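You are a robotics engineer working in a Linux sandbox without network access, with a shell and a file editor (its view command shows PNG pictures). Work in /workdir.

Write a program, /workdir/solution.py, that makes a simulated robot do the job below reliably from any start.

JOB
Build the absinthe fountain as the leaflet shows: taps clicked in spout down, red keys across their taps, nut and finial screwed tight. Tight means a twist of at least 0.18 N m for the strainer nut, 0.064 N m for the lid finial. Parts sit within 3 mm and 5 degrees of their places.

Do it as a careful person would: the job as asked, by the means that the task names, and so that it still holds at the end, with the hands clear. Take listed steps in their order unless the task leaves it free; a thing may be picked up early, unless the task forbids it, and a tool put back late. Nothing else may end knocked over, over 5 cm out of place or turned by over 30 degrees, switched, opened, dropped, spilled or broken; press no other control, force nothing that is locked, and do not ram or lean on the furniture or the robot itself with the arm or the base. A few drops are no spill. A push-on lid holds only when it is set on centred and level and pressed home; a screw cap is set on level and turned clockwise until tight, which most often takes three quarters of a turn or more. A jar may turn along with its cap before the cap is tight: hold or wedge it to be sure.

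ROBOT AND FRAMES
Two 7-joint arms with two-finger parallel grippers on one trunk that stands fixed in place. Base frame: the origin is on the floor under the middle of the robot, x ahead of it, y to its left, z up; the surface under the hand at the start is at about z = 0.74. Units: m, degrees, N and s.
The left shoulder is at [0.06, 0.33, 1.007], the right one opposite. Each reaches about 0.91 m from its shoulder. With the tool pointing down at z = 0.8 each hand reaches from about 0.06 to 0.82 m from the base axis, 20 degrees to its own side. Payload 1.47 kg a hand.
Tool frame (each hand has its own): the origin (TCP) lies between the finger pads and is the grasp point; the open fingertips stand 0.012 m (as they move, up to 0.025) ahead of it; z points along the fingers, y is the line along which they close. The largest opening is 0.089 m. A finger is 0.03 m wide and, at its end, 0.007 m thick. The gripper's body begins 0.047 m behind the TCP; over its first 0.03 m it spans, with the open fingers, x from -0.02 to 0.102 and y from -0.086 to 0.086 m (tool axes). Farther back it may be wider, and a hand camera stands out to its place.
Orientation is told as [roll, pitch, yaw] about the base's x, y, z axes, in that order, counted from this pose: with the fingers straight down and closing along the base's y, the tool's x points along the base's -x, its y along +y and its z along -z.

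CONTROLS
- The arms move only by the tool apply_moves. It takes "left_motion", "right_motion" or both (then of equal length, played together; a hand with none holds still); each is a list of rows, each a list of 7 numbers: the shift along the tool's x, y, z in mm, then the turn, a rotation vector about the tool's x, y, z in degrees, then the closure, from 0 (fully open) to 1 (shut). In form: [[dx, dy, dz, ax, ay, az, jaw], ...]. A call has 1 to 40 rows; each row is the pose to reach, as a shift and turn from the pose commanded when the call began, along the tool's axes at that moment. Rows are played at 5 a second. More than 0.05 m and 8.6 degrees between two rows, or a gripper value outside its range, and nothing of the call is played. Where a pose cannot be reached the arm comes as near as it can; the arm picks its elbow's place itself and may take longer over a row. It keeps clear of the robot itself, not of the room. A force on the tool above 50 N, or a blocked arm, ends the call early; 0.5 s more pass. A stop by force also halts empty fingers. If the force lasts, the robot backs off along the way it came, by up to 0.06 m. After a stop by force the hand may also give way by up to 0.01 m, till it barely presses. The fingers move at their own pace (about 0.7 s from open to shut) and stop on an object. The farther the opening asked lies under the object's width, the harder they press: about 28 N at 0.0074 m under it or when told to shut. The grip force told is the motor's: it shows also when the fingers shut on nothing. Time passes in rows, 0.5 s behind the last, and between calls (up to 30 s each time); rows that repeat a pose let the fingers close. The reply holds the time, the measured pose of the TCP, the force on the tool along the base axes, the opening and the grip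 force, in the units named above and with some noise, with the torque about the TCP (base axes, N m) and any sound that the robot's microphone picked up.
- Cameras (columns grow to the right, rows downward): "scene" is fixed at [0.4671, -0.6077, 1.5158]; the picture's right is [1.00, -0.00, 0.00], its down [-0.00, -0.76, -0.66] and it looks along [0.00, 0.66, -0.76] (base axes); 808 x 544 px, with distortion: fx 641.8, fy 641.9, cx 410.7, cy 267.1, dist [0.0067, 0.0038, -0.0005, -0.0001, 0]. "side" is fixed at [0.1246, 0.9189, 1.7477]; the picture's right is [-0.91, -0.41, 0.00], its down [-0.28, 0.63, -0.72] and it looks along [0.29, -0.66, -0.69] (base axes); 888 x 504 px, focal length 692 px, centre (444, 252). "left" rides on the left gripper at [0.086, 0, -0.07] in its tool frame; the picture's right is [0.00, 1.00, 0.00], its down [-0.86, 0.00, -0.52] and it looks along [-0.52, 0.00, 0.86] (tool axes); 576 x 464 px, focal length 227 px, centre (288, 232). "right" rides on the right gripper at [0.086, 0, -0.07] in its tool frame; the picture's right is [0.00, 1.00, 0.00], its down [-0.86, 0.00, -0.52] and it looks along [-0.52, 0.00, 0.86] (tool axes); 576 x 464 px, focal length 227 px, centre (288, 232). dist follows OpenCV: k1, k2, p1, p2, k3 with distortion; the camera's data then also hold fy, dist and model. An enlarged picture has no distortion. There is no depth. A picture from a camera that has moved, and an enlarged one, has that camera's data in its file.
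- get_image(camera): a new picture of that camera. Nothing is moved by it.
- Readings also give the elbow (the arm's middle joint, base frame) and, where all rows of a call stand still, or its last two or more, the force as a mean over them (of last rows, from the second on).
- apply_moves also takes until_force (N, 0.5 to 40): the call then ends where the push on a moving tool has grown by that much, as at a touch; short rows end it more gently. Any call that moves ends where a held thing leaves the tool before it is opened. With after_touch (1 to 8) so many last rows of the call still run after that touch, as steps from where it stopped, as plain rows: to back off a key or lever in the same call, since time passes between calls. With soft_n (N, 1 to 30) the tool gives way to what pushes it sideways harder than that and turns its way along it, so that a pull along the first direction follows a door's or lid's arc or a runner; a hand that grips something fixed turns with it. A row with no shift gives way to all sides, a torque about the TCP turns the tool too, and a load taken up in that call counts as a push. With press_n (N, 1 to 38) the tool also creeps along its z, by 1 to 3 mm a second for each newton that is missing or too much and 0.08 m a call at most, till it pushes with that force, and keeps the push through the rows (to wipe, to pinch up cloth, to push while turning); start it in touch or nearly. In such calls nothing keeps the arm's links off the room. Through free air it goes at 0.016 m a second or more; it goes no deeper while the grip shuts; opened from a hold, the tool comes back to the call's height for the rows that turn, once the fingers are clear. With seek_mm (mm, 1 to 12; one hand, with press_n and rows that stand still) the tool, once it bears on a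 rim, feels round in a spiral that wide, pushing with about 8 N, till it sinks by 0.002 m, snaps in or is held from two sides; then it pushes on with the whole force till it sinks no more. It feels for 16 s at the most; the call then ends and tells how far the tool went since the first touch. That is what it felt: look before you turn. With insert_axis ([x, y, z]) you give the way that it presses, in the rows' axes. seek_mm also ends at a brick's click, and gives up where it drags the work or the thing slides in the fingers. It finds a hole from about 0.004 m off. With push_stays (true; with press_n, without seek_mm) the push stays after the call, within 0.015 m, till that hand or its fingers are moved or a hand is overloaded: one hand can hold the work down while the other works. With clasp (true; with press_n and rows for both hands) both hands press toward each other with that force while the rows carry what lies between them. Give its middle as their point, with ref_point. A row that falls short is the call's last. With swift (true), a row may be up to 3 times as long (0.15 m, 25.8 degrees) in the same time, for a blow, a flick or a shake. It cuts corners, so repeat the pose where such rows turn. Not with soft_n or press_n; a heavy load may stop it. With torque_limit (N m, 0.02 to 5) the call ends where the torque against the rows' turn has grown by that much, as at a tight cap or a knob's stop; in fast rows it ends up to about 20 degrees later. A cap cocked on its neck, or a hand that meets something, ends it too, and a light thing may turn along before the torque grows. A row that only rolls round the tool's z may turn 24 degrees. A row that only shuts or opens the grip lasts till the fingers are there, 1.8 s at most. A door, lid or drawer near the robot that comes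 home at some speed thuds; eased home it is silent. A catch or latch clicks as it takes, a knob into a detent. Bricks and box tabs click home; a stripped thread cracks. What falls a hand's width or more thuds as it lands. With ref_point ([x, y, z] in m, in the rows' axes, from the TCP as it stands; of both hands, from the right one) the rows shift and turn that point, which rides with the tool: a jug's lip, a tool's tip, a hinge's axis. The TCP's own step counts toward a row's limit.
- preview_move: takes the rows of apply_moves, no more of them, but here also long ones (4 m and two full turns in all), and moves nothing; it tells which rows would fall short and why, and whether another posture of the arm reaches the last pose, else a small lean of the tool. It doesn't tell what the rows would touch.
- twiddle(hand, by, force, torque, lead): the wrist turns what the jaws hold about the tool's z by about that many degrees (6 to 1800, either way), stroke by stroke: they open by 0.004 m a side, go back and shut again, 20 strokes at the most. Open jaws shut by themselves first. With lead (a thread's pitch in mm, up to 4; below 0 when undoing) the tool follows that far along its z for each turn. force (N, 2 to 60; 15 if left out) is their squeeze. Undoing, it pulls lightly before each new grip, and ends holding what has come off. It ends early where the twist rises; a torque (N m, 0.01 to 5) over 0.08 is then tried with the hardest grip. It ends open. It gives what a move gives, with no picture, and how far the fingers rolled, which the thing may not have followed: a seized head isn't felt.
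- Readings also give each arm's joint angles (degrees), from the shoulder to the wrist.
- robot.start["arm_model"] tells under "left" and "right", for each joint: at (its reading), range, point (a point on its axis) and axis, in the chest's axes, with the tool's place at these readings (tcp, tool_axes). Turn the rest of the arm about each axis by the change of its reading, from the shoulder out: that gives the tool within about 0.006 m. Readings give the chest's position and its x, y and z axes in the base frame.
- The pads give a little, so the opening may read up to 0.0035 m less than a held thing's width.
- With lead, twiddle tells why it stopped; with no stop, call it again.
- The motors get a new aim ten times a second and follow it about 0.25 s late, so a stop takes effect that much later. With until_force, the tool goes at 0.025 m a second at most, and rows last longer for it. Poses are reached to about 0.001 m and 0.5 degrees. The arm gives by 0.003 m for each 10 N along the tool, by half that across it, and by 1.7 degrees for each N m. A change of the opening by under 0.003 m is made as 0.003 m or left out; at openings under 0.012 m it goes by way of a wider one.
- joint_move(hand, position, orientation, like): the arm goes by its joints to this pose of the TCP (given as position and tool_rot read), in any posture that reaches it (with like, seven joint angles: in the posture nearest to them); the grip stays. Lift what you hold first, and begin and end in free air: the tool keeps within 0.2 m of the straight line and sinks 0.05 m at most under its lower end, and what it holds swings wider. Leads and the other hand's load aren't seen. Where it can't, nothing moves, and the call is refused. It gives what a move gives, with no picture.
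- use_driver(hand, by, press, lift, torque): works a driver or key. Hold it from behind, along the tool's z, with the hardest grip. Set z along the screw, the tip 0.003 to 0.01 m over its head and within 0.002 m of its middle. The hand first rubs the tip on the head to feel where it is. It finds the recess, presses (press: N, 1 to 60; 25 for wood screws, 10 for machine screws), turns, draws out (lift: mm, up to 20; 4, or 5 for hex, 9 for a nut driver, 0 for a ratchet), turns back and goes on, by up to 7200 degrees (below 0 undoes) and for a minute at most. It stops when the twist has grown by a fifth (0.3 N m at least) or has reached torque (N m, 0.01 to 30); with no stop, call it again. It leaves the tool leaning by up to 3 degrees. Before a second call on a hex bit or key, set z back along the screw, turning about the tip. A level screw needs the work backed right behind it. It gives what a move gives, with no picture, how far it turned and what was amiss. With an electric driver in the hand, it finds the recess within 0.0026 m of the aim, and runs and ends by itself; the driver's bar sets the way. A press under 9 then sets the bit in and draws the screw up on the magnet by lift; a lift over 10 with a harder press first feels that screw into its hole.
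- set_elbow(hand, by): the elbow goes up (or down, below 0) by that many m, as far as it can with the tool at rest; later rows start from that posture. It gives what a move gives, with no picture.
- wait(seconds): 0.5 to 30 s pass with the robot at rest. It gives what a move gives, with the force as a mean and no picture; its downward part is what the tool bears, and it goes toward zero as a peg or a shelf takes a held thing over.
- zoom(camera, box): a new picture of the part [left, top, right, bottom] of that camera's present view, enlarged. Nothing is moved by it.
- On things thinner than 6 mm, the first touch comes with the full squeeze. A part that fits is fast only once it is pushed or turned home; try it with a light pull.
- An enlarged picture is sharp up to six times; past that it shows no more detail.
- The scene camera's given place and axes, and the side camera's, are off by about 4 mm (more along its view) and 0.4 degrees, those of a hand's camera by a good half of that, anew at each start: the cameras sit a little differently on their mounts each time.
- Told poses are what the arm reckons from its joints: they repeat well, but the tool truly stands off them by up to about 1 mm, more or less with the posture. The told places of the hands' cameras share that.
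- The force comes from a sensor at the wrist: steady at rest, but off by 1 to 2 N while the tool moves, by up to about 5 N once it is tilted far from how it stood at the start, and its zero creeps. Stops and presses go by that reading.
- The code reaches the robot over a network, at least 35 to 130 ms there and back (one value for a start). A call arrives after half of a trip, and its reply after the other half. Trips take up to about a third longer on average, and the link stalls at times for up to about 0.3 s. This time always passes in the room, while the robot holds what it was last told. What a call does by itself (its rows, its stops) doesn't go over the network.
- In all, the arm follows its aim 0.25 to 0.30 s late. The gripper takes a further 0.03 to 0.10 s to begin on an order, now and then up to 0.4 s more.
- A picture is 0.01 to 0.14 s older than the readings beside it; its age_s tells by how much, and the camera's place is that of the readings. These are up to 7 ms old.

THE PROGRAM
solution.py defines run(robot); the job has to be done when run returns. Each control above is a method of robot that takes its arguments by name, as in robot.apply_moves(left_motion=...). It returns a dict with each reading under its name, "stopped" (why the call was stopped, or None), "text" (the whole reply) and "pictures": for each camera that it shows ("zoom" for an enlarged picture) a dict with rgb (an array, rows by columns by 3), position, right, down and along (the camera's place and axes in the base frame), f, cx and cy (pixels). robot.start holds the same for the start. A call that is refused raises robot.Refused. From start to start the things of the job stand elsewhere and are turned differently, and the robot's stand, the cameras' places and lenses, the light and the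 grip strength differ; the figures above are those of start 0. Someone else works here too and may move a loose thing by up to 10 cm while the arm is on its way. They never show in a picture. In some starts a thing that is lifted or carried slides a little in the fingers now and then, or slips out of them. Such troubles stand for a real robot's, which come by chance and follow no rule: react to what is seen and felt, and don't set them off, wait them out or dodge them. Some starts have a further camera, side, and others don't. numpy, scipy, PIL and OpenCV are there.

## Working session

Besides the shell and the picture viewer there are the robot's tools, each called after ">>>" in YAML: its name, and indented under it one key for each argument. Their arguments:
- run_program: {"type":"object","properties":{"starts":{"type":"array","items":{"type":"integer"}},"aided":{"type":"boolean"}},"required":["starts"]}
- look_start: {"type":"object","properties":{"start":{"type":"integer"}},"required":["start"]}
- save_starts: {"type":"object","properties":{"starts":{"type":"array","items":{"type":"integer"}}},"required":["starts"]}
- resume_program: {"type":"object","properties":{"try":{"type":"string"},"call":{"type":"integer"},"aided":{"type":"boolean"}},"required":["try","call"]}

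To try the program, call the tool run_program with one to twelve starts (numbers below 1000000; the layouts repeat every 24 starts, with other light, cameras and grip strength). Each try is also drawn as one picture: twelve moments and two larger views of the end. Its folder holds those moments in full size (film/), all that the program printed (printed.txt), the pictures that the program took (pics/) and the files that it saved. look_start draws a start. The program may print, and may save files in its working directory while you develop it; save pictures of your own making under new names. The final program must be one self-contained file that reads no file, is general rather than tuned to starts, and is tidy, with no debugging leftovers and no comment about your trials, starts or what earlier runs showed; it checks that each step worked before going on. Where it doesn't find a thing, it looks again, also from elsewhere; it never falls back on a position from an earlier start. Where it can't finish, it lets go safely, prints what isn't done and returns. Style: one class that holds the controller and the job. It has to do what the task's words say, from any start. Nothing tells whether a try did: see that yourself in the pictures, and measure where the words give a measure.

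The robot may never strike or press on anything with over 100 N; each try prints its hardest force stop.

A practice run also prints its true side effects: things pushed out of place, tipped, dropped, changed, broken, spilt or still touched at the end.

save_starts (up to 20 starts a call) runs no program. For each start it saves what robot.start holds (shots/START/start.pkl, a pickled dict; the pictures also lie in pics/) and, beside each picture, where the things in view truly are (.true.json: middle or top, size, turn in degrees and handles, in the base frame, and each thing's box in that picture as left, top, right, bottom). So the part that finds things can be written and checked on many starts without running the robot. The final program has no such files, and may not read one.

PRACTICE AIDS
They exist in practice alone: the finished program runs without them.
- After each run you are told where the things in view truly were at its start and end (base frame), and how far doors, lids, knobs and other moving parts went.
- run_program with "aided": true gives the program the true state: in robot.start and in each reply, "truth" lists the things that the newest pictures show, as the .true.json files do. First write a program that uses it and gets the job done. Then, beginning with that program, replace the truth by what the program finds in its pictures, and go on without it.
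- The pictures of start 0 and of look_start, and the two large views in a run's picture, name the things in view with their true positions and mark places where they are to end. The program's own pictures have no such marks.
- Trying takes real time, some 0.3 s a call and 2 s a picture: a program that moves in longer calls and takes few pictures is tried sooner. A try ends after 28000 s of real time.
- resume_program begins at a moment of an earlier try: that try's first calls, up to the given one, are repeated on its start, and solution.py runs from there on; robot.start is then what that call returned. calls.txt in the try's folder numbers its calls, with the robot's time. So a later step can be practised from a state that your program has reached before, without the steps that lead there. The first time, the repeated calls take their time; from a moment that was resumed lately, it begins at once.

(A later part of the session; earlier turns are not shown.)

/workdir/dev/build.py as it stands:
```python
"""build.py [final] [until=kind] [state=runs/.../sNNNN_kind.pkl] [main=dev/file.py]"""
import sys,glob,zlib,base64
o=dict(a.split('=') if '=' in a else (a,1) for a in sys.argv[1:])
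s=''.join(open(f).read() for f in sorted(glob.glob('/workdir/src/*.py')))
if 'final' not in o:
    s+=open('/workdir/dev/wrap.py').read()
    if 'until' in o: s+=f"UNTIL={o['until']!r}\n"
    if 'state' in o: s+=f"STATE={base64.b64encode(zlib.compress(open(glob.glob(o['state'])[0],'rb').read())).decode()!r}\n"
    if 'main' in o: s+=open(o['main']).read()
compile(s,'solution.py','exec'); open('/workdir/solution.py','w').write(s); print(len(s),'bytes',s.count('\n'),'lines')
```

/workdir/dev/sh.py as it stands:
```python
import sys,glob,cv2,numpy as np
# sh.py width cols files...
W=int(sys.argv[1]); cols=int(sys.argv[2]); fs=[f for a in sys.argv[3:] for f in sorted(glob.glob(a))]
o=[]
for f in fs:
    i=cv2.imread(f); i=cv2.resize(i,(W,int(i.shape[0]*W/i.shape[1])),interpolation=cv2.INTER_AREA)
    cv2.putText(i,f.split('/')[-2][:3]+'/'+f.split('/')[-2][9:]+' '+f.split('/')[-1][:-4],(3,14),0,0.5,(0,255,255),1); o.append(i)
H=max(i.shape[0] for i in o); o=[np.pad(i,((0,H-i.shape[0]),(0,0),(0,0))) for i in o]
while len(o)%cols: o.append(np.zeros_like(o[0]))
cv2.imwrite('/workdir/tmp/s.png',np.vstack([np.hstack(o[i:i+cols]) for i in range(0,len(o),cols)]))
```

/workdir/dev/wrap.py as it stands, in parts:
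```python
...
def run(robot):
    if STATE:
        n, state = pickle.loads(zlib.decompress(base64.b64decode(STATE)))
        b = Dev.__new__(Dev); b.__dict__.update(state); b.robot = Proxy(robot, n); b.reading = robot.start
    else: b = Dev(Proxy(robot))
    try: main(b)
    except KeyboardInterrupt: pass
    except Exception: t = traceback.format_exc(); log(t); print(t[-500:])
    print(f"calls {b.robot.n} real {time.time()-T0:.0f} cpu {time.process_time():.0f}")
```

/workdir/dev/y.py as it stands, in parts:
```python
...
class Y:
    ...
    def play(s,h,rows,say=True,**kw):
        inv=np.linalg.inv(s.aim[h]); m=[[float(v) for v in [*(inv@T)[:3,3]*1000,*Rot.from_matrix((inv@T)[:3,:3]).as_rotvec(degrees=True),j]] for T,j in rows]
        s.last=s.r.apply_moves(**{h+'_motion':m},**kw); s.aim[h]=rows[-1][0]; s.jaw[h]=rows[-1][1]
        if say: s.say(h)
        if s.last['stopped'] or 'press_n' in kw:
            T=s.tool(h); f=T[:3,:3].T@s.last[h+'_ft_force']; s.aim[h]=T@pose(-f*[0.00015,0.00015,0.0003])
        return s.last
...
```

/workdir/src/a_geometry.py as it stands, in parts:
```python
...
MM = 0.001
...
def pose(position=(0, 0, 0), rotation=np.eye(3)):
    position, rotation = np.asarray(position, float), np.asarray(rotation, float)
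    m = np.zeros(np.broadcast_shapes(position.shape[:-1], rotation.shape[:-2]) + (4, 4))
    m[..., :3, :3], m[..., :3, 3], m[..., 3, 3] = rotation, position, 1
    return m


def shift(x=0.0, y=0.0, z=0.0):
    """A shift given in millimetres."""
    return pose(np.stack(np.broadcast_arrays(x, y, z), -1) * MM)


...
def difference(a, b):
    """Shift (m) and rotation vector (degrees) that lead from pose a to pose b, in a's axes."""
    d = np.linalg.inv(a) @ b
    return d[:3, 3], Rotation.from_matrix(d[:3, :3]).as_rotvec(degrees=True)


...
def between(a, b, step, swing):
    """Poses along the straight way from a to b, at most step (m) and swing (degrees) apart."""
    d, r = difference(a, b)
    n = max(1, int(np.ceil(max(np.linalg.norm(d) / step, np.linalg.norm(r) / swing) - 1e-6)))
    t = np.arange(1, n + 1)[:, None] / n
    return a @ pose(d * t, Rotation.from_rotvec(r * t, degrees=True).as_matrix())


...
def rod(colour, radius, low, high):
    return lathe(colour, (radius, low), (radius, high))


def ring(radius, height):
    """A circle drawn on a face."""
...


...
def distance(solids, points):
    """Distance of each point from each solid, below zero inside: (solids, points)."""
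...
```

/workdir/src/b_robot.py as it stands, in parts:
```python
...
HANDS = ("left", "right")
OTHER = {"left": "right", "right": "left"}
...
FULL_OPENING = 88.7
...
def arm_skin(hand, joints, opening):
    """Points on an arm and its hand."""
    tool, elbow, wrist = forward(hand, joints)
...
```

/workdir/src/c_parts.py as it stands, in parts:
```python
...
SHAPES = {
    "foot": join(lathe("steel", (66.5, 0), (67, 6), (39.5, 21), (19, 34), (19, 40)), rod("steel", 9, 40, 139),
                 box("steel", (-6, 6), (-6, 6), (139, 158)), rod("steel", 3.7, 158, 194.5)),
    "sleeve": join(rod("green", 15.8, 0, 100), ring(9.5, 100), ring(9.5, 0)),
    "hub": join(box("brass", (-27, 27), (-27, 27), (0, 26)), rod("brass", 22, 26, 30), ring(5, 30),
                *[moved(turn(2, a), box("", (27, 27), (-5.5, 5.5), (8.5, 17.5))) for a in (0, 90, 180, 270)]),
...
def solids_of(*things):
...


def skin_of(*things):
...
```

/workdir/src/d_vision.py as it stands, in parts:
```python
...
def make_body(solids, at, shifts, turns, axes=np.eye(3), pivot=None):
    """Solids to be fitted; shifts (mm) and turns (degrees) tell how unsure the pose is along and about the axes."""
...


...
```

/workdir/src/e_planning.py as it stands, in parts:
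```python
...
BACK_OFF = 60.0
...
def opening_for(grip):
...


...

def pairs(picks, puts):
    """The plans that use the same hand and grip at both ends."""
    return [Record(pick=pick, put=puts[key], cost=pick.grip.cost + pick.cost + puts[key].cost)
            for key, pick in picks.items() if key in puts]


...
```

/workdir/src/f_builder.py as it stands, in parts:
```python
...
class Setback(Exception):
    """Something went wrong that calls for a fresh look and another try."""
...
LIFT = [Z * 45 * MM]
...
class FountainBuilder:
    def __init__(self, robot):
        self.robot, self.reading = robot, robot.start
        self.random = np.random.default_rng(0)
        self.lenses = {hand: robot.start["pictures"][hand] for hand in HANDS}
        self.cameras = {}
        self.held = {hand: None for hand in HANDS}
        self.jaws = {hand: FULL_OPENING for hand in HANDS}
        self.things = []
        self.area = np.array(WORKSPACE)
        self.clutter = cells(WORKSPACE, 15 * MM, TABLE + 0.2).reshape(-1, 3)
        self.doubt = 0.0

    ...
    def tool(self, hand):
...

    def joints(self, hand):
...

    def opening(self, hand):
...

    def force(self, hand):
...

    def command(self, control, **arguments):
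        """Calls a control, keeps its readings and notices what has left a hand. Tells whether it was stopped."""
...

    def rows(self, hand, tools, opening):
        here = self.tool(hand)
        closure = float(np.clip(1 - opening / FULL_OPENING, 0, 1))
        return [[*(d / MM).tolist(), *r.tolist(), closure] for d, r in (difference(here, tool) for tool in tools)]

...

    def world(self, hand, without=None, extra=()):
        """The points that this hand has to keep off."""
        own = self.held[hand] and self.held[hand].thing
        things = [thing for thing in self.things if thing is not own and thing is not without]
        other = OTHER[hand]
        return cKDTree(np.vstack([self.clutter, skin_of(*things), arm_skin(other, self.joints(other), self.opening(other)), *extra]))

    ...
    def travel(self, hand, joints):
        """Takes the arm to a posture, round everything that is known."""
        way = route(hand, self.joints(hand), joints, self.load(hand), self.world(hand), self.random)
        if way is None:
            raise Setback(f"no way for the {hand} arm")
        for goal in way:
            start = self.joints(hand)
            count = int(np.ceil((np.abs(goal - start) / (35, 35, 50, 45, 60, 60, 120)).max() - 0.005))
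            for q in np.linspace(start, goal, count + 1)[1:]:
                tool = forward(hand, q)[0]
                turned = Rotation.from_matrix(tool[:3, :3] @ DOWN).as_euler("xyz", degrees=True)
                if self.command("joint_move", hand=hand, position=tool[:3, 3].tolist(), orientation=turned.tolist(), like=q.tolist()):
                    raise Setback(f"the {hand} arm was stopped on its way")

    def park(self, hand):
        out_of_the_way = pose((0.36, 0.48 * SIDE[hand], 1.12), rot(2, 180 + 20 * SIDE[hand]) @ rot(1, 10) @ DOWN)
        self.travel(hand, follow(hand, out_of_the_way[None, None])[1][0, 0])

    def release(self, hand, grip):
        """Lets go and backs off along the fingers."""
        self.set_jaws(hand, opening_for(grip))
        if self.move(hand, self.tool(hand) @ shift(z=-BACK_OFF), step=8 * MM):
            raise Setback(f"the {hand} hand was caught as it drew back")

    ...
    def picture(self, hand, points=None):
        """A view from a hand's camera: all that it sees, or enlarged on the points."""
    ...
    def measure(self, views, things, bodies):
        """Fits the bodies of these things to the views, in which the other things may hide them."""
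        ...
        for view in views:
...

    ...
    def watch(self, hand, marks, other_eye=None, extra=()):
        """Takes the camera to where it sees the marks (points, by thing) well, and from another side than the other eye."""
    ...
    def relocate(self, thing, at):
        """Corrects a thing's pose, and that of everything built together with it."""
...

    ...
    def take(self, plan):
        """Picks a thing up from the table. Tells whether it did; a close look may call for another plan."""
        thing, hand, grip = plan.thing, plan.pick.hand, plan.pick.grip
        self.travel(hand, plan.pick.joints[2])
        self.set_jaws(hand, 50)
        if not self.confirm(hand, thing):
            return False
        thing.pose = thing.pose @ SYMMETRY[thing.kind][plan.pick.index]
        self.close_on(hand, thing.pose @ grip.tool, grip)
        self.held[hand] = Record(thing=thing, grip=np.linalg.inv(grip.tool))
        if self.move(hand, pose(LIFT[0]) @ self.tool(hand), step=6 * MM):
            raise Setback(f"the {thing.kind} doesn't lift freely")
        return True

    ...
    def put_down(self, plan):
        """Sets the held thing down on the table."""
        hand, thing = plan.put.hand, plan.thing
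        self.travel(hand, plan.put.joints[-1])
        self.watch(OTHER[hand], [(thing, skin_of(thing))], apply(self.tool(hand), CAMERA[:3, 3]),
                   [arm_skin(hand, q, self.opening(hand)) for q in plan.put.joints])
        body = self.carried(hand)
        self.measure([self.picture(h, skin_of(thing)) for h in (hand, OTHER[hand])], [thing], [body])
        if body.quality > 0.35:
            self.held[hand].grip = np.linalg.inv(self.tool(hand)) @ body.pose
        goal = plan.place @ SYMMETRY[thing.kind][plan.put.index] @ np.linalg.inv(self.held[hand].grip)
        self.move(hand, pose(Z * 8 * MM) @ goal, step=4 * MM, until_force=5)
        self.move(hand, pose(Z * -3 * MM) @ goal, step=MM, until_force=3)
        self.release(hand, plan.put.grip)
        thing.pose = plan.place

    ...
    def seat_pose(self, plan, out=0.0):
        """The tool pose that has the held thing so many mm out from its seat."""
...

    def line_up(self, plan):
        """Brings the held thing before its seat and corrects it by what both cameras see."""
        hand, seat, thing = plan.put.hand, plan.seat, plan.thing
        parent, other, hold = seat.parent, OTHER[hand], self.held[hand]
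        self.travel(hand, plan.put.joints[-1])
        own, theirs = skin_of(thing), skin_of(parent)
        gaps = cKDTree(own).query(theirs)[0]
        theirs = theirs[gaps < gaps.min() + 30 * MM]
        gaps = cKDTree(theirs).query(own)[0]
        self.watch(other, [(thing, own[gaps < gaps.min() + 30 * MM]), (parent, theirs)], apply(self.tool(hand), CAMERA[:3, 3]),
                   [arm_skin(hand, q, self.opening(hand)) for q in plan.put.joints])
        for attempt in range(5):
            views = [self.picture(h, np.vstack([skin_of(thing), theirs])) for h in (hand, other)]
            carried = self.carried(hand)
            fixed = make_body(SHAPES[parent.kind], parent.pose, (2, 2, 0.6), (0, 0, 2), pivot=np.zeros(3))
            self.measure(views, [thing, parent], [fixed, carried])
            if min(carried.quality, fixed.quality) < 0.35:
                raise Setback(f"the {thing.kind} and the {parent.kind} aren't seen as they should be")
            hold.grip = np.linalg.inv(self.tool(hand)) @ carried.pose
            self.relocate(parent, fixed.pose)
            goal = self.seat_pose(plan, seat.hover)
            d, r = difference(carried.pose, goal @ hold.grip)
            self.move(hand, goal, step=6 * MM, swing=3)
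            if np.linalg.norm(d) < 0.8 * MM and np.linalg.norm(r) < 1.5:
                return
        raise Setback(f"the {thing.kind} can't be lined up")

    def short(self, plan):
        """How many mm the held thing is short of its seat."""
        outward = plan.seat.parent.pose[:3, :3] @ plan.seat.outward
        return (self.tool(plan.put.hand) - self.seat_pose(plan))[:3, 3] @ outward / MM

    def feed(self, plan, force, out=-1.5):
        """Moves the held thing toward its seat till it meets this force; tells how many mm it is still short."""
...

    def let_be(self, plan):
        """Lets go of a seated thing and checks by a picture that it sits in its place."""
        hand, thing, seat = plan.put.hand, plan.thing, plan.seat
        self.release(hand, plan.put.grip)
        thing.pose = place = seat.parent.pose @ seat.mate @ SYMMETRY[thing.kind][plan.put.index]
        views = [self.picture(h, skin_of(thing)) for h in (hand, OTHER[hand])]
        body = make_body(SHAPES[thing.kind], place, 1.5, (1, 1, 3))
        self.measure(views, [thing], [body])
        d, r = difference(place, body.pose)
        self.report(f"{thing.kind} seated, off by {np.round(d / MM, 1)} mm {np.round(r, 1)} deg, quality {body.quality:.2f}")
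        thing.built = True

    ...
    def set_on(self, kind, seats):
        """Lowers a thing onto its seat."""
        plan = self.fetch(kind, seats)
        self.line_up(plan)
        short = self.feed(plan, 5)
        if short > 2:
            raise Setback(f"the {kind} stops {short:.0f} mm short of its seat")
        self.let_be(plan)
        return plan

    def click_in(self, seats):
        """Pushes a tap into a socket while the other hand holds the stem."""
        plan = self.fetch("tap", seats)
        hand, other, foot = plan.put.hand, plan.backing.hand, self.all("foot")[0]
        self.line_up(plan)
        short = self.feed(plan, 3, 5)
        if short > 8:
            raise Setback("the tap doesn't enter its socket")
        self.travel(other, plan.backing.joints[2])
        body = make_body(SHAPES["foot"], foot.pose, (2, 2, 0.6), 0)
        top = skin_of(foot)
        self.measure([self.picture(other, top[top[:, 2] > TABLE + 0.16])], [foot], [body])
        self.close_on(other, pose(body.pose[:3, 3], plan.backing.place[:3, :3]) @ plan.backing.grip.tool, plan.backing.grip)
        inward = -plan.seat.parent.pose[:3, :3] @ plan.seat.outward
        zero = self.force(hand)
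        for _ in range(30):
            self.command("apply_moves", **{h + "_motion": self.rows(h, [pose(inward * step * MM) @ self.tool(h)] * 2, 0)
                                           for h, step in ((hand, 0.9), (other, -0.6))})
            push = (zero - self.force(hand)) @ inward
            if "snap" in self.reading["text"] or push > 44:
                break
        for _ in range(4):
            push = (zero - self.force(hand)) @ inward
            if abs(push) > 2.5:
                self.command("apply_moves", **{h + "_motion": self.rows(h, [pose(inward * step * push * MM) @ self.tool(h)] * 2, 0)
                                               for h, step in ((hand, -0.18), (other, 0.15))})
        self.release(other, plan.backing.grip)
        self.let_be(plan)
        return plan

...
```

```bash
cd /workdir; cat runs/039_start1/printed.txt | tr -d ','
```

```text
joint [0.1 -0.5 -0.6 -0.1 -0.3 0.2] [-0.2 -0.4 -0.2 -0.1 -0.2 -0.0] [-0.1 -0.3 -0.2 -0.1 -0.2 -0.0] [-0.2 -0.3 -0.2 -0.1 -0.2 -0.0]
((0 0 -20) 4) [0.0 -0.0 -0.4 -0.1 -0.3 -0.0] [0.0 0.1 0.1 -0.1 -0.2 -0.0] [0.0 0.1 -0.0 -0.1 -0.2 -0.0] [0.0 0.1 -0.0 -0.1 -0.2 -0.0]
((0 0 -5) 1) [0.3 0.1 -0.1 -0.1 -0.2 -0.0] [0.3 0.1 0.2 -0.1 -0.2 -0.0] [0.3 0.1 0.2 -0.1 -0.2 -0.0] [0.3 0.1 0.2 -0.1 -0.2 -0.0]
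((0 0 -5) 3) [0.3 0.1 0.3 -0.1 -0.2 -0.0] [0.2 0.1 0.3 -0.1 -0.2 -0.0] [0.2 0.1 0.3 -0.1 -0.2 -0.0] [0.2 0.1 0.3 -0.1 -0.2 -0.0]
((1 0 0) 1) [0.2 -0.4 0.3 -0.1 -0.2 -0.0] [0.2 -0.3 0.3 -0.1 -0.2 -0.0] [0.2 -0.3 0.3 -0.1 -0.2 -0.0] [0.2 -0.3 0.3 -0.1 -0.2 -0.0]
((0 1 0) 1) [-0.3 -0.0 0.4 -0.1 -0.2 -0.0] [-0.3 -0.0 0.3 -0.1 -0.2 -0.0] [-0.3 -0.0 0.3 -0.1 -0.2 -0.0] [-0.3 -0.0 0.3 -0.1 -0.2 -0.0]
((-1 -1 0) 2) [0.3 0.2 0.2 -0.1 -0.2 -0.0] [0.3 0.3 0.2 -0.1 -0.2 -0.0] [0.3 0.3 0.2 -0.1 -0.2 -0.0] [0.3 0.3 0.2 -0.1 -0.2 -0.0]
((0 0 0) 2) [0.3 0.3 0.2 -0.1 -0.2 -0.0] [0.3 0.3 0.2 -0.1 -0.2 -0.0] [0.3 0.3 0.2 -0.1 -0.2 -0.0] [0.3 0.3 0.2 -0.1 -0.2 -0.0]
((0 0 -20) 10) [0.0 -0.0 -0.2 -0.1 -0.2 -0.0] [0.0 0.1 -0.0 -0.1 -0.2 -0.0] [0.0 0.1 -0.0 -0.1 -0.2 -0.0] [0.0 0.1 -0.0 -0.1 -0.2 -0.0]
((0 0 -3) 3) [0.2 0.3 -0.3 -0.1 -0.2 -0.0] [0.2 0.3 -0.1 -0.1 -0.2 -0.0] [0.2 0.3 -0.2 -0.1 -0.2 -0.0] [0.2 0.4 -0.2 -0.1 -0.2 -0.0]
((0 0 -3) 3) [0.1 0.3 0.7 -0.1 -0.2 -0.0] [0.1 0.3 0.7 -0.1 -0.2 -0.0] [0.1 0.3 0.7 -0.1 -0.2 -0.0] [0.1 0.3 0.7 -0.1 -0.2 -0.0]
((0 0 30) 3) [-0.3 0.1 -0.5 -0.1 -0.3 -0.0] [-0.3 0.1 -0.4 -0.1 -0.2 -0.0] [-0.3 0.2 -0.4 -0.1 -0.2 -0.0] [-0.3 0.2 -0.4 -0.1 -0.2 -0.0]
((20 0 0) 4) [0.1 -0.2 0.2 -0.1 -0.2 -0.0] [-0.2 -0.2 0.2 -0.1 -0.2 -0.0] [-0.2 -0.2 0.2 -0.1 -0.2 -0.0] [-0.2 -0.1 0.2 -0.1 -0.2 -0.0]
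((0 20 0) 4) [0.1 0.5 0.1 -0.1 -0.2 -0.0] [0.0 0.3 0.2 -0.1 -0.2 -0.0] [0.0 0.3 0.1 -0.1 -0.2 -0.0] [0.0 0.3 0.2 -0.1 -0.2 -0.0]
calls 59 real 39 cpu 1
```

```bash
cd /workdir; python3 - <<'E'
p='src/c_parts.py'; s=open(p).read()
s=s.replace('rod("steel", 3.7, 158, 194.5))','rod("steel", 3.7, 158, 192.3))').replace('ring(9.5, 100), ring(9.5, 0)),','*[ring(r, z) for r in (9.5, 10.7) for z in (0, 100)]),')
open(p,'w').write(s)

p='src/f_builder.py'; s=open(p).read()
def sub(a,b,new):
    global s
    i=s.index(a); j=s.index(b,i); s=s[:i]+new+s[j:]
s=s.replace('''        self.things = []
        self.area''','''        self.aim = {hand: self.tool(hand) for hand in HANDS}
        self.things = []
        self.area''')
sub('    def rows(self','    def world(self','''    def play(self, ways, **options):
        """Plays rows for one hand or both, given as tool poses or as (tool pose, opening). Tells whether it was stopped."""
        motions = {}
        for hand, rows in ways.items():
            motion = motions[hand + "_motion"] = []
            for row in rows:
                tool, self.jaws[hand] = row if isinstance(row, tuple) else (row, self.jaws[hand])
                d, r = difference(self.aim[hand], tool)
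                motion.append([*(d / MM).tolist(), *r.tolist(), float(np.clip(1 - self.jaws[hand] / FULL_OPENING, 0, 1))])
            self.aim[hand] = tool
        stopped = True
        try:
            stopped = self.command("apply_moves", **motions, **options)
        finally:
            if stopped or "press_n" in options:
                self.aim.update({hand: self.tool(hand) for hand in ways})
        return stopped

    def move(self, hand, goal, step=15 * MM, swing=5.0, **options):
        """Moves the tool straight to the goal, with the grip as it is. Tells whether it stopped short."""
        tools = between(self.aim[hand], goal, step, swing)
        if any(self.play({hand: tools[first:first + 40]}, **options) for first in range(0, len(tools), 40)):
            return True
        d, r = difference(self.tool(hand), goal)
        if np.linalg.norm(d) < 4 * MM and np.linalg.norm(r) < 3:
            return False
        self.aim[hand] = self.tool(hand)
        return True

    def set_jaws(self, hand, opening):
        if opening:
            self.held[hand] = None
        self.play({hand: [(self.aim[hand], opening)] * 2})

''')
sub('''                if self.command("joint_move"''','    def park(','''                stopped = True
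                try:
                    stopped = self.command("joint_move", hand=hand, position=tool[:3, 3].tolist(), orientation=turned.tolist(), like=q.tolist())
                finally:
                    self.aim[hand] = self.tool(hand) if stopped else tool
                if stopped:
                    raise Setback(f"the {hand} arm was stopped on its way")

''')
s=s.replace('''self.move(hand, self.tool(hand) @ shift(z=-BACK_OFF), step=8 * MM)''','''self.move(hand, self.aim[hand] @ shift(z=-BACK_OFF), step=8 * MM)''')
s=s.replace('''pose(LIFT[0]) @ self.tool(hand)''','''pose(LIFT[0]) @ self.aim[hand]''')
sub('    def line_up(self','    def short(self','''    def meeting(self, thing, parent):
        """The points of a thing and of its parent that lie near each other, and the parent's solids there."""
        own, theirs = skin_of(thing), skin_of(parent)
        gaps = cKDTree(own).query(theirs)[0]
        theirs = theirs[gaps < gaps.min() + 45 * MM]
        gaps = cKDTree(theirs).query(own)[0]
        near = distance(solids_of(parent), theirs).min(1) < 3 * MM
        return own[gaps < gaps.min() + 30 * MM], theirs, SHAPES[parent.kind][near]

    def look_round(self, hand, marks, points):
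        """Views of the points from a hand's own camera, and from two sides by the other hand's."""
        views = [self.picture(hand, points)]
        for side in range(2):
            self.watch(OTHER[hand], marks, views[-1].eye if side else None)
            views.append(self.picture(OTHER[hand], points))
        return views

    def line_up(self, plan):
        """Brings the held thing before its seat and corrects it by what the cameras see."""
        hand, seat, thing = plan.put.hand, plan.seat, plan.thing
        parent, hold = seat.parent, self.held[hand]
        self.travel(hand, plan.put.joints[-1])
        self.move(hand, self.seat_pose(plan, seat.hover + 2), step=5 * MM, until_force=4)
        for attempt in range(3):
            own, theirs, solids = self.meeting(thing, parent)
            views = self.look_round(hand, [(thing, own), (parent, theirs)], np.vstack([skin_of(thing), theirs]))
            carried = self.carried(hand)
            fixed = make_body(solids, parent.pose, (1.5, 1.5, 0.6), (0, 0, 2), pivot=np.zeros(3))
            self.measure(views, [thing, parent], [fixed, carried])
            if min(carried.quality, fixed.quality) < 0.35:
                raise Setback(f"the {thing.kind} and the {parent.kind} aren't seen as they should be")
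            hold.grip = np.linalg.inv(self.tool(hand)) @ carried.pose
            self.relocate(parent, fixed.pose)
            goal = self.seat_pose(plan, seat.hover)
            d, r = difference(carried.pose, goal @ hold.grip)
            self.move(hand, goal, step=4 * MM, swing=3)
            if np.linalg.norm(d) < 6 * MM and np.linalg.norm(r) < 5:
                return
        raise Setback(f"the {thing.kind} can't be lined up")

''')
sub('    def let_be(self','    def let_be(self','''    def feel_in(self, plan, force, out):
        """Pushes the held thing on, feeling round for the way, till it is no more than so many mm short. Tells whether it is."""
        hand = plan.put.hand
        inward = -self.aim[hand][:3, :3].T @ plan.seat.parent.pose[:3, :3] @ plan.seat.outward
        for _ in range(4):
            before = self.short(plan)
            if before > out:
                self.play({hand: [self.aim[hand]] * 2}, press_n=force, seek_mm=3, insert_axis=inward.tolist())
            if self.short(plan) > before - 2:
                break
        return self.short(plan) <= out

''')
s=s.replace('''        short = self.feed(plan, 5)
        if short > 2:
            raise Setback(f"the {kind} stops {short:.0f} mm short of its seat")''','''        self.feed(plan, 5)
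        if not self.feel_in(plan, 8, 2):
            raise Setback(f"the {kind} stops {self.short(plan):.0f} mm short of its seat")''')
sub('''        for _ in range(30):
            self.command''','''        self.release(other, plan.backing.grip)''','''        for _ in range(30):
            self.play({h: [pose(inward * step * MM) @ self.aim[h]] * 2 for h, step in ((hand, 0.9), (other, -0.6))})
            push = (zero - self.force(hand)) @ inward
            if "snap" in self.reading["text"] or push > 44:
                break
        for _ in range(4):
            push = (zero - self.force(hand)) @ inward
            if abs(push) > 2.5:
                self.play({h: [pose(inward * step * push * MM) @ self.aim[h]] * 2 for h, step in ((hand, -0.18), (other, 0.15))})
''')
open(p,'w').write(s)
E
python3 dev/build.py until=nut
```

```text
81759 bytes 1640 lines
```

>>> run_program:
  starts: [1,4]

```text
start 1: the program ran to its end; ended at 158 s after 80 calls; force stops 0; side effects: af stem is still touched; picture: runs/040_start1/film.png
truly, at the start (base frame, m): stem sleeve middle [0.758, -0.152, 0.79], turned -146.0 degrees; tap hub middle [0.515, -0.19, 0.755], turned 87.0 degrees; tap key middle [0.365, -0.269, 0.756], turned -74.0 degrees; tap key middle [0.474, -0.392, 0.756], turned -118.0 degrees; tap key middle [0.525, -0.257, 0.756], turned 75.0 degrees; tap key middle [0.661, -0.167, 0.756], turned -70.0 degrees; bowl seal middle [0.572, -0.321, 0.744], turned 132.0 degrees; fountain bowl middle [0.625, 0.091, 0.782], turned 80.0 degrees; fountain lid middle [0.631, 0.269, 0.765], turned 161.0 degrees; drip tap middle [0.418, 0.15, 0.761], turned -89.0 degrees; drip tap middle [0.419, 0.098, 0.761], turned -89.0 degrees; drip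 tap middle [0.419, 0.046, 0.761], turned -89.0 degrees; drip tap middle [0.42, -0.006, 0.761], turned -89.0 degrees; strainer nut middle [0.768, -0.081, 0.752], turned 64.0 degrees; lid finial middle [0.684, -0.259, 0.751], turned -122.0 degrees; tap holder middle [0.425, 0.072, 0.748], turned -89.0 degrees
truly, at the end (base frame, m): stem sleeve middle [0.625, -0.059, 0.916], turned -117.0 degrees; tap hub middle [0.515, -0.19, 0.755], turned 87.0 degrees; tap key middle [0.365, -0.269, 0.756], turned -74.0 degrees; tap key middle [0.474, -0.392, 0.756], turned -118.0 degrees; tap key middle [0.525, -0.257, 0.756], turned 75.0 degrees; tap key middle [0.661, -0.167, 0.756], turned -70.0 degrees; bowl seal middle [0.572, -0.321, 0.744], turned 132.0 degrees; fountain bowl middle [0.625, 0.091, 0.782], turned 80.0 degrees; fountain lid middle [0.631, 0.269, 0.765], turned 161.0 degrees; drip tap middle [0.418, 0.15, 0.761], turned -89.0 degrees; drip tap middle [0.419, 0.098, 0.761], turned -89.0 degrees; drip tap middle [0.419, 0.046, 0.761], turned -89.0 degrees; drip tap middle [0.42, -0.006, 0.761], turned -89.0 degrees; strainer nut middle [0.768, -0.081, 0.752], turned 64.0 degrees; lid finial middle [0.684, -0.259, 0.751], turned -122.0 degrees; fountain foot middle [0.619, -0.059, 0.838], turned -90.0 degrees
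             ~~~~~~~^^
  File "solution.py", line 1563, in build
    self.step(kind)
    ~~~~~~~~~^^^^^^
  File "solution.py", line 1628, in step
    super().step(kind)
    ~~~~~~~~~~~~^^^^^^
  File "solution.py", line 1558, in step
    self.set_on(kind, self.seats(kind))
    ~~~~~~~~~~~^^^^^^^^^^^^^^^^^^^^^^^^
  File "solution.py", line 1496, in set_on
    raise Setback(f"the {kind} stops {self.short(plan):.0f} mm short of its seat")
<run_path>.Setback: the sleeve stops 88 mm short of its seat

calls 80 real 149 cpu 33

start 4: the program ran to its end; ended at 153 s after 78 calls; force stops 0; side effects: af stem is still touched; picture: runs/040_start4/film.png
truly, at the start (base frame, m): stem sleeve middle [0.755, 0.083, 0.79], turned 53.0 degrees; tap hub middle [0.715, -0.256, 0.755], turned 108.0 degrees; tap key middle [0.557, -0.11, 0.756], turned -80.0 degrees; tap key middle [0.504, 0.089, 0.756], turned 47.0 degrees; tap key middle [0.691, -0.129, 0.756], turned 142.0 degrees; tap key middle [0.49, -0.132, 0.756], turned 76.0 degrees; bowl seal middle [0.584, -0.183, 0.744], turned -6.0 degrees; fountain bowl middle [0.682, 0.237, 0.782], turned 176.0 degrees; fountain lid middle [0.545, 0.344, 0.765], turned 89.0 degrees; drip tap middle [0.439, 0.303, 0.761], turned -90.0 degrees; drip tap middle [0.439, 0.251, 0.761], turned -90.0 degrees; drip tap middle [0.439, 0.199, 0.761], turned -90.0 degrees; drip tap middle [0.439, 0.147, 0.761], turned -90.0 degrees; strainer nut middle [0.717, -0.046, 0.752], turned 38.0 degrees; lid finial middle [0.658, -0.072, 0.751], turned 2.0 degrees; tap holder middle [0.445, 0.225, 0.748], turned -90.0 degrees
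truly, at the end (base frame, m): stem sleeve middle [0.625, 0.09, 0.917], turned 39.0 degrees; tap hub middle [0.715, -0.256, 0.755], turned 108.0 degrees; tap key middle [0.557, -0.11, 0.756], turned -80.0 degrees; tap key middle [0.504, 0.089, 0.756], turned 47.0 degrees; tap key middle [0.691, -0.129, 0.756], turned 142.0 degrees; tap key middle [0.49, -0.132, 0.756], turned 76.0 degrees; bowl seal middle [0.584, -0.183, 0.744], turned -6.0 degrees; fountain bowl middle [0.682, 0.237, 0.782], turned 176.0 degrees; fountain lid middle [0.545, 0.344, 0.765], turned 89.0 degrees; drip tap middle [0.439, 0.303, 0.761], turned -90.0 degrees; drip tap middle [0.439, 0.251, 0.761], turned -90.0 degrees; drip tap middle [0.439, 0.199, 0.761], turned -90.0 degrees; drip tap middle [0.439, 0.147, 0.761], turned -90.0 degrees; strainer nut middle [0.717, -0.046, 0.752], turned 38.0 degrees; lid finial middle [0.658, -0.072, 0.751], turned 2.0 degrees; fountain foot middle [0.62, 0.091, 0.838], turned -90.0 degrees
             ~~~~~~~^^
  File "solution.py", line 1563, in build
    self.step(kind)
    ~~~~~~~~~^^^^^^
  File "solution.py", line 1628, in step
    super().step(kind)
    ~~~~~~~~~~~~^^^^^^
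  File "solution.py", line 1558, in step
    self.set_on(kind, self.seats(kind))
    ~~~~~~~~~~~^^^^^^^^^^^^^^^^^^^^^^^^
  File "solution.py", line 1496, in set_on
    raise Setback(f"the {kind} stops {self.short(plan):.0f} mm short of its seat")
<run_path>.Setback: the sleeve stops 87 mm short of its seat

calls 78 real 137 cpu 29
```

```bash
cd /workdir; for s in 1 4; do grep -v "joint" runs/040_start$s/log.txt | grep -B8 "^Traceback" | cut -c1-280; done; python3 dev/sh.py 1500 1 runs/040_start4/m007*sleeve.jpg; python3 - <<'E'
import cv2,numpy as np,glob
a=cv2.imread('/workdir/tmp/s.png'); f=sorted(glob.glob('/workdir/runs/040_start4/film/*'))[-1]; print(f); b=cv2.imread(f); b=cv2.resize(b,(900,int(b.shape[0]*900/b.shape[1])))
cv2.imwrite('/workdir/tmp/s.png',np.vstack([a,np.pad(b,((0,0),(0,600),(0,0)))]))
E
```

```text
#59 98.2 apply [(8,[34.5,0.0,-28.9,0.0,-0.0,-0.0,1.0])]  r p=[752.4,-154.1,872.6] r=[0.0,50.0,-171.0] F=[1.8,-0.1,0.6] M=[-0.01,0.35,0.07] w=31.5  
#63 104.1 apply [(5,[-17.6,-0.0,14.8,0.0,-0.0,-0.0,1.0])] {'until_force': 4} r p=[615.7,-63.8,1027.1] r=[0.2,50.1,-148.9] F=[0.6,1.0,0.8] M=[-0.2,0.22,-0.04] w=31.5  
   m0075_08_sleeve q=0.62/271 d=[-0.0,0.3,0.1] r=[0.0,0.0,0.7] q=0.78/361 d=[0.7,0.3,0.6] r=[0.2,-0.4,0.0]
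#76 124.1 apply [(1,[-2.2,-0.3,1.2,0.5,-0.4,-0.4,1.0])]  r p=[615.1,-62.9,1024.7] r=[0.0,49.7,-148.2] F=[0.9,1.4,0.5] M=[-0.21,0.24,-0.04] w=31.5  
#77 128.1 apply [(40,[-60.4,0.0,51.4,0.0,0.0,0.0,1.0])] {'until_force': 5} r p=[615.7,-63.5,995.1] r=[-0.6,49.3,-148.5] F=[1.4,0.5,1.9] M=[-0.14,0.34,0.02] w=31.5 stopped in row 17 (right hand): the force on the tool changed by as mu 
#78 134.8 apply [(2,[0.0,-0.0,0.0,0.0,-0.0,-0.0,1.0])] {'press_n': 8,'seek_mm': 3,'insert_axis': [-0.7581343361976522,0.00682863370746034,0.6520626488611616]} r p=[622.2,-65.7,962.7] r=[-6.2,46.3,-151.1] F=[3.1,0.8,1.8] M=[-0.17,0.4,0.01] w=31.5 stopped in row 2 (right hand): it 
#79 140.8 apply [(2,[0.0,0.0,0.0,-0.0,0.0,0.0,1.0])] {'press_n': 8,'seek_mm': 3,'insert_axis': [-0.7581343361976522,0.00682863370746034,0.6520626488611616]} r p=[622.1,-64.1,953.6] r=[-5.8,45.4,-149.7] F=[4.1,1.4,2.3] M=[-0.06,0.55,0.08] w=31.5 stopped in row 2 (right hand): it s
#80 157.8 apply [(2,[0.0,-0.0,0.0,0.0,-0.0,-0.0,1.0])] {'press_n': 8,'seek_mm': 3,'insert_axis': [-0.7581343361976522,0.00682863370746034,0.6520626488611616]} r p=[625.0,-63.2,953.2] r=[-6.8,45.7,-146.8] F=[-7.2,-1.3,10.1] M=[-0.11,0.71,0.21] w=31.5  
Traceback (most recent call last):
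#61 100.5 apply [(5,[-17.6,0.0,14.8,0.0,0.0,0.0,1.0])] {'until_force': 4} r p=[616.1,86.8,1026.8] r=[-0.3,50.1,-148.4] F=[-0.1,-0.5,-0.9] M=[0.02,-0.02,0.02] w=31.6  
   m0072_08_sleeve q=0.59/310 d=[-0.4,0.8,0.6] r=[0.0,0.0,-0.0] q=0.76/476 d=[0.2,-0.0,0.5] r=[-0.1,-0.3,0.1]
#73 116.7 apply [(1,[-1.5,-1.0,1.2,0.0,-0.2,0.3,1.0])]  r p=[615.7,87.4,1024.5] r=[0.0,49.7,-148.3] F=[-0.2,-0.4,-0.9] M=[0.01,-0.01,0.0] w=31.6  
#74 121.2 apply [(40,[-60.5,0.3,51.2,-0.0,0.0,-0.0,1.0])] {'until_force': 5} r p=[615.4,86.7,993.8] r=[-0.8,49.4,-148.8] F=[0.5,-1.4,0.5] M=[0.07,0.09,0.08] w=31.6 stopped in row 20 (right hand): the force on the tool changed by as mu 
#75 124.2 apply [(2,[0.0,0.0,-0.0,0.0,0.0,-0.0,1.0])] {'press_n': 8,'seek_mm': 3,'insert_axis': [-0.7592713073348806,0.009086226981531912,0.6507107824043036]} r p=[616.4,84.6,982.8] r=[-3.1,48.4,-148.9] F=[1.9,-0.5,0.8] M=[0.07,0.09,0.04] w=31.6 stopped in row 2 (right hand): it 
#76 132.5 apply [(2,[0.0,0.0,0.0,0.0,-0.0,0.0,1.0])] {'press_n': 8,'seek_mm': 3,'insert_axis': [-0.7592713073348806,0.009086226981531912,0.6507107824043036]} r p=[622.4,86.3,962.9] r=[-4.8,46.1,-149.9] F=[2.3,-0.4,2.1] M=[0.0,0.1,-0.03] w=31.6 stopped in row 2 (right hand): it sa
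#77 135.3 apply [(2,[0.0,0.0,0.0,-0.0,0.0,-0.0,1.0])] {'press_n': 8,'seek_mm': 3,'insert_axis': [-0.7592713073348806,0.009086226981531912,0.6507107824043036]} r p=[623.1,86.0,955.3] r=[-5.1,45.8,-149.9] F=[2.5,-0.1,1.9] M=[-0.04,0.08,0.0] w=31.6 stopped in row 2 (right hand): it 
#78 152.6 apply [(2,[-0.0,-0.0,-0.0,-0.0,0.0,0.0,1.0])] {'press_n': 8,'seek_mm': 3,'insert_axis': [-0.7592713073348806,0.009086226981531912,0.6507107824043036]} r p=[625.1,86.4,953.7] r=[-6.5,45.4,-150.9] F=[-2.5,2.9,6.2] M=[0.16,0.22,0.09] w=31.6  
Traceback (most recent call last):
/workdir/runs/040_start4/film/11_153s.png
```

View /workdir/tmp/s.png

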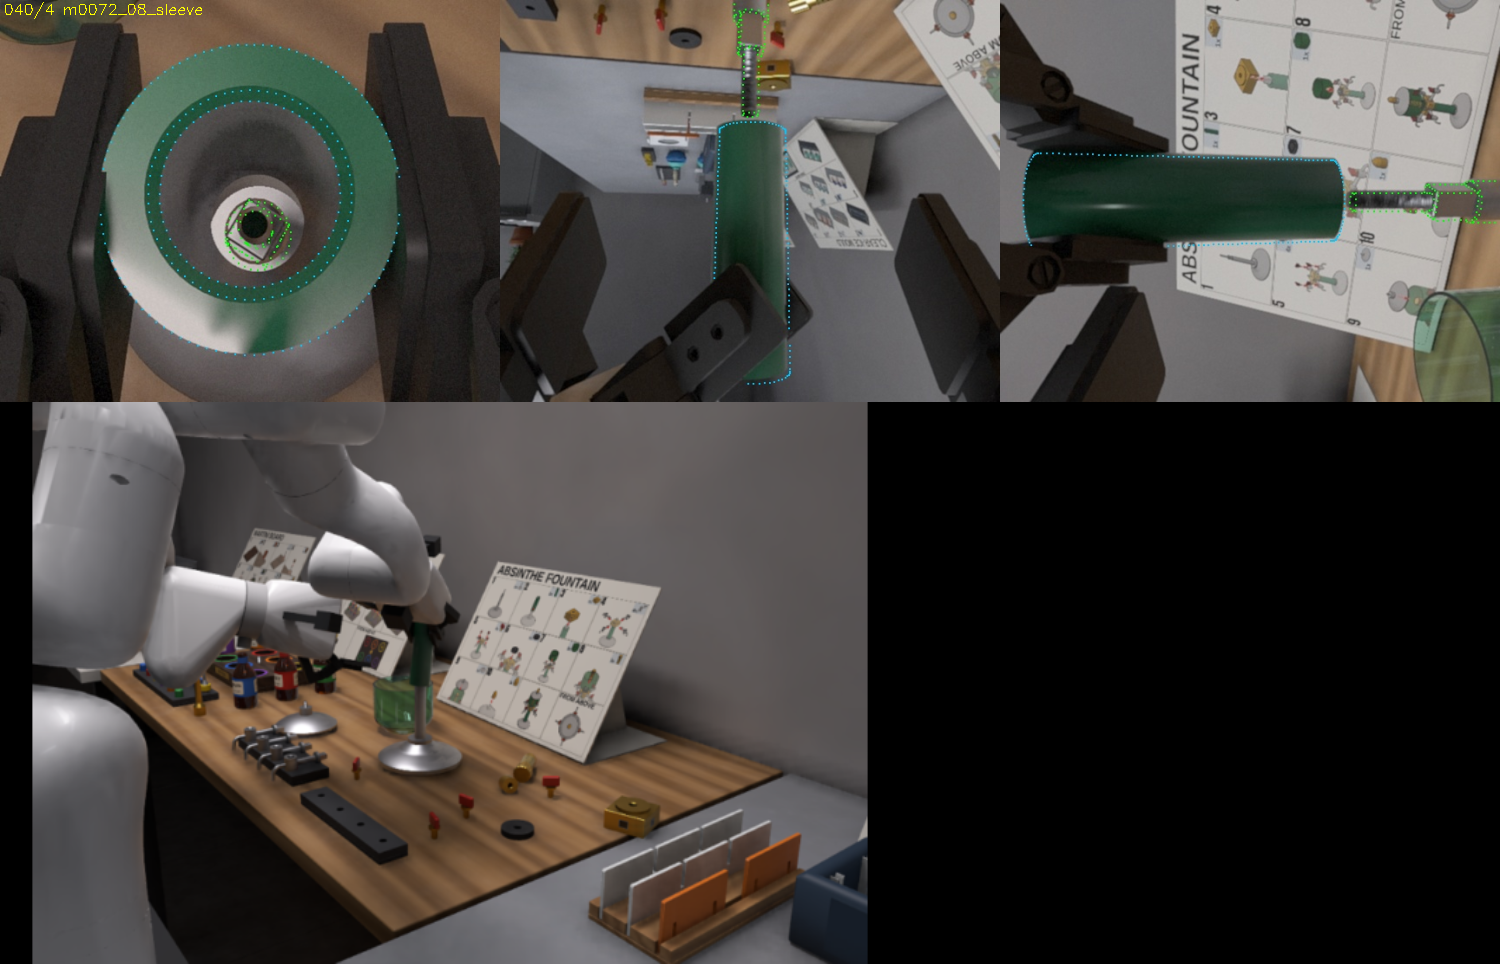

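```bash
cd /workdir; python3 - <<'E'
p='src/f_builder.py'; s=open(p).read()
s=s.replace('''    def look_round(self, hand, marks, points):
        """Views of the points from a hand's own camera, and from two sides by the other hand's."""
        views = [self.picture(hand, points)]
        for side in range(2):
            self.watch(OTHER[hand], marks, views[-1].eye if side else None)
''','''    def look_round(self, stance, marks, points):
        """Views of the points from a hand's own camera, and from two sides by the other hand, which stays out of its way."""
        hand = stance.hand
        views = [self.picture(hand, points)]
        for side in range(2):
            self.watch(OTHER[hand], marks, views[-1].eye if side else None, swept(stance))
''').replace('self.look_round(hand, [(thing, own)','self.look_round(plan.put, [(thing, own)')
s=s.replace('''[arm_skin(hand, q, self.opening(hand)) for q in plan.put.joints])''','''swept(plan.put))''')
open(p,'w').write(s)
p='src/e_planning.py'; s=open(p).read()
s=s.replace('''def pairs(''','''def swept(stance):
    """Points on the arm in each posture of a stance."""
    return [arm_skin(stance.hand, joints, opening_for(stance.grip)) for joints in stance.joints]


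def pairs(''')
open(p,'w').write(s)
E
sed -i 's/print(t\[-500:\])/print(t[-150:])/' dev/wrap.py
python3 dev/build.py until=nut
```

```text
81959 bytes 1646 lines
```

>>> run_program:
  starts: [1,4]

```text
start 1: the program ran to its end; ended at 371 s after 223 calls; force stops 0; side effects: af tap0 is still touched; picture: runs/041_start1/film.png
truly, at the start (base frame, m): stem sleeve middle [0.758, -0.152, 0.79], turned -146.0 degrees; tap hub middle [0.515, -0.19, 0.755], turned 87.0 degrees; tap key middle [0.365, -0.269, 0.756], turned -74.0 degrees; tap key middle [0.474, -0.392, 0.756], turned -118.0 degrees; tap key middle [0.525, -0.257, 0.756], turned 75.0 degrees; tap key middle [0.661, -0.167, 0.756], turned -70.0 degrees; bowl seal middle [0.572, -0.321, 0.744], turned 132.0 degrees; fountain bowl middle [0.625, 0.091, 0.782], turned 80.0 degrees; fountain lid middle [0.631, 0.269, 0.765], turned 161.0 degrees; drip tap middle [0.418, 0.15, 0.761], turned -89.0 degrees; drip tap middle [0.419, 0.098, 0.761], turned -89.0 degrees; drip tap middle [0.419, 0.046, 0.761], turned -89.0 degrees; drip tap middle [0.42, -0.006, 0.761], turned -89.0 degrees; strainer nut middle [0.768, -0.081, 0.752], turned 64.0 degrees; lid finial middle [0.684, -0.259, 0.751], turned -122.0 degrees; tap holder middle [0.425, 0.072, 0.748], turned -89.0 degrees
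truly, at the end (base frame, m): stem sleeve middle [0.62, -0.06, 0.83], turned -137.0 degrees; tap hub middle [0.62, -0.061, 0.895], turned -1.0 degrees; tap key middle [0.365, -0.269, 0.756], turned -74.0 degrees; tap key middle [0.474, -0.392, 0.756], turned -118.0 degrees; tap key middle [0.525, -0.257, 0.756], turned 75.0 degrees; tap key middle [0.661, -0.167, 0.756], turned -70.0 degrees; bowl seal middle [0.572, -0.321, 0.744], turned 132.0 degrees; fountain bowl middle [0.625, 0.091, 0.782], turned 80.0 degrees; fountain lid middle [0.631, 0.269, 0.765], turned 161.0 degrees; drip tap middle [0.621, 0.01, 0.888], turned 179.0 degrees; drip tap middle [0.419, 0.098, 0.761], turned -89.0 degrees; drip tap middle [0.419, 0.046, 0.761], turned -89.0 degrees; drip tap middle [0.679, -0.061, 0.889], turned 89.0 degrees; strainer nut middle [0.768, -0.081, 0.752], turned 64.0 degrees; lid finial middle [0.684, -0.259, 0.751], turned -122.0 degrees; fountain foot middle [0.62, -0.06, 0.837], turned -90.0 degrees
145 s: sleeve seated, off by [-0.2 -0.1  0.4] mm [ 0. -0. -0.] deg, quality 0.74
205 s: hub seated, off by [-0.2  0.1 -2.4] mm [ 0.1  0.2 -0.4] deg, quality 0.72
308 s: tap seated, off by [-1.3  0.3  0.8] mm [-0.4 -0.4 -0.7] deg, quality 0.73
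File "solution.py", line 1513, in click_in
    raise Setback("the tap doesn't enter its socket")
<run_path>.Setback: the tap doesn't enter its socket

calls 223 real 399 cpu 64

start 4: the program ran to its end; ended at 627 s after 389 calls; force stops 0; side effects: af tap2 is still touched; picture: runs/041_start4/film.png
truly, at the start (base frame, m): stem sleeve middle [0.755, 0.083, 0.79], turned 53.0 degrees; tap hub middle [0.715, -0.256, 0.755], turned 108.0 degrees; tap key middle [0.557, -0.11, 0.756], turned -80.0 degrees; tap key middle [0.504, 0.089, 0.756], turned 47.0 degrees; tap key middle [0.691, -0.129, 0.756], turned 142.0 degrees; tap key middle [0.49, -0.132, 0.756], turned 76.0 degrees; bowl seal middle [0.584, -0.183, 0.744], turned -6.0 degrees; fountain bowl middle [0.682, 0.237, 0.782], turned 176.0 degrees; fountain lid middle [0.545, 0.344, 0.765], turned 89.0 degrees; drip tap middle [0.439, 0.303, 0.761], turned -90.0 degrees; drip tap middle [0.439, 0.251, 0.761], turned -90.0 degrees; drip tap middle [0.439, 0.199, 0.761], turned -90.0 degrees; drip tap middle [0.439, 0.147, 0.761], turned -90.0 degrees; strainer nut middle [0.717, -0.046, 0.752], turned 38.0 degrees; lid finial middle [0.658, -0.072, 0.751], turned 2.0 degrees; tap holder middle [0.445, 0.225, 0.748], turned -90.0 degrees
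truly, at the end (base frame, m): stem sleeve middle [0.624, 0.086, 0.83], turned 36.0 degrees; tap hub middle [0.623, 0.086, 0.895], turned -177.0 degrees; tap key middle [0.557, -0.11, 0.756], turned -80.0 degrees; tap key middle [0.504, 0.089, 0.756], turned 47.0 degrees; tap key middle [0.691, -0.129, 0.756], turned 142.0 degrees; tap key middle [0.49, -0.132, 0.756], turned 76.0 degrees; bowl seal middle [0.584, -0.183, 0.744], turned -6.0 degrees; fountain bowl middle [0.682, 0.237, 0.782], turned 176.0 degrees; fountain lid middle [0.545, 0.344, 0.765], turned 89.0 degrees; drip tap middle [0.62, 0.147, 0.888], turned -177.0 degrees; drip tap middle [0.626, 0.026, 0.889], turned 3.0 degrees; drip tap middle [0.543, 0.091, 0.889], turned -88.0 degrees; drip tap middle [0.682, 0.088, 0.889], turned 93.0 degrees; strainer nut middle [0.717, -0.046, 0.752], turned 38.0 degrees; lid finial middle [0.658, -0.072, 0.751], turned 2.0 degrees; fountain foot middle [0.623, 0.086, 0.837], turned -89.0 degrees
151 s: sleeve seated, off by [-0.3 -0.2  0.6] mm [-0.   0.4  0. ] deg, quality 0.75
217 s: hub seated, off by [-0.1 -0.1 -1.8] mm [-0.2  0.4  0.6] deg, quality 0.73
327 s: tap seated, off by [-0.1 -0.7  1.2] mm [-0.1 -0.4 -0.9] deg, quality 0.74
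443 s: tap seated, off by [-0.  -1.3  0.7] mm [ 0.9 -0.1  0.4] deg, quality 0.77
557 s: tap seated, off by [ 4.   1.6 -1.5] mm [ 0.5 -0.3  1.3] deg, quality 0.57
etback(f"the {thing.kind} and the {parent.kind} aren't seen as they should be")
<run_path>.Setback: the tap and the hub aren't seen as they should be

calls 389 real 777 cpu 95
```

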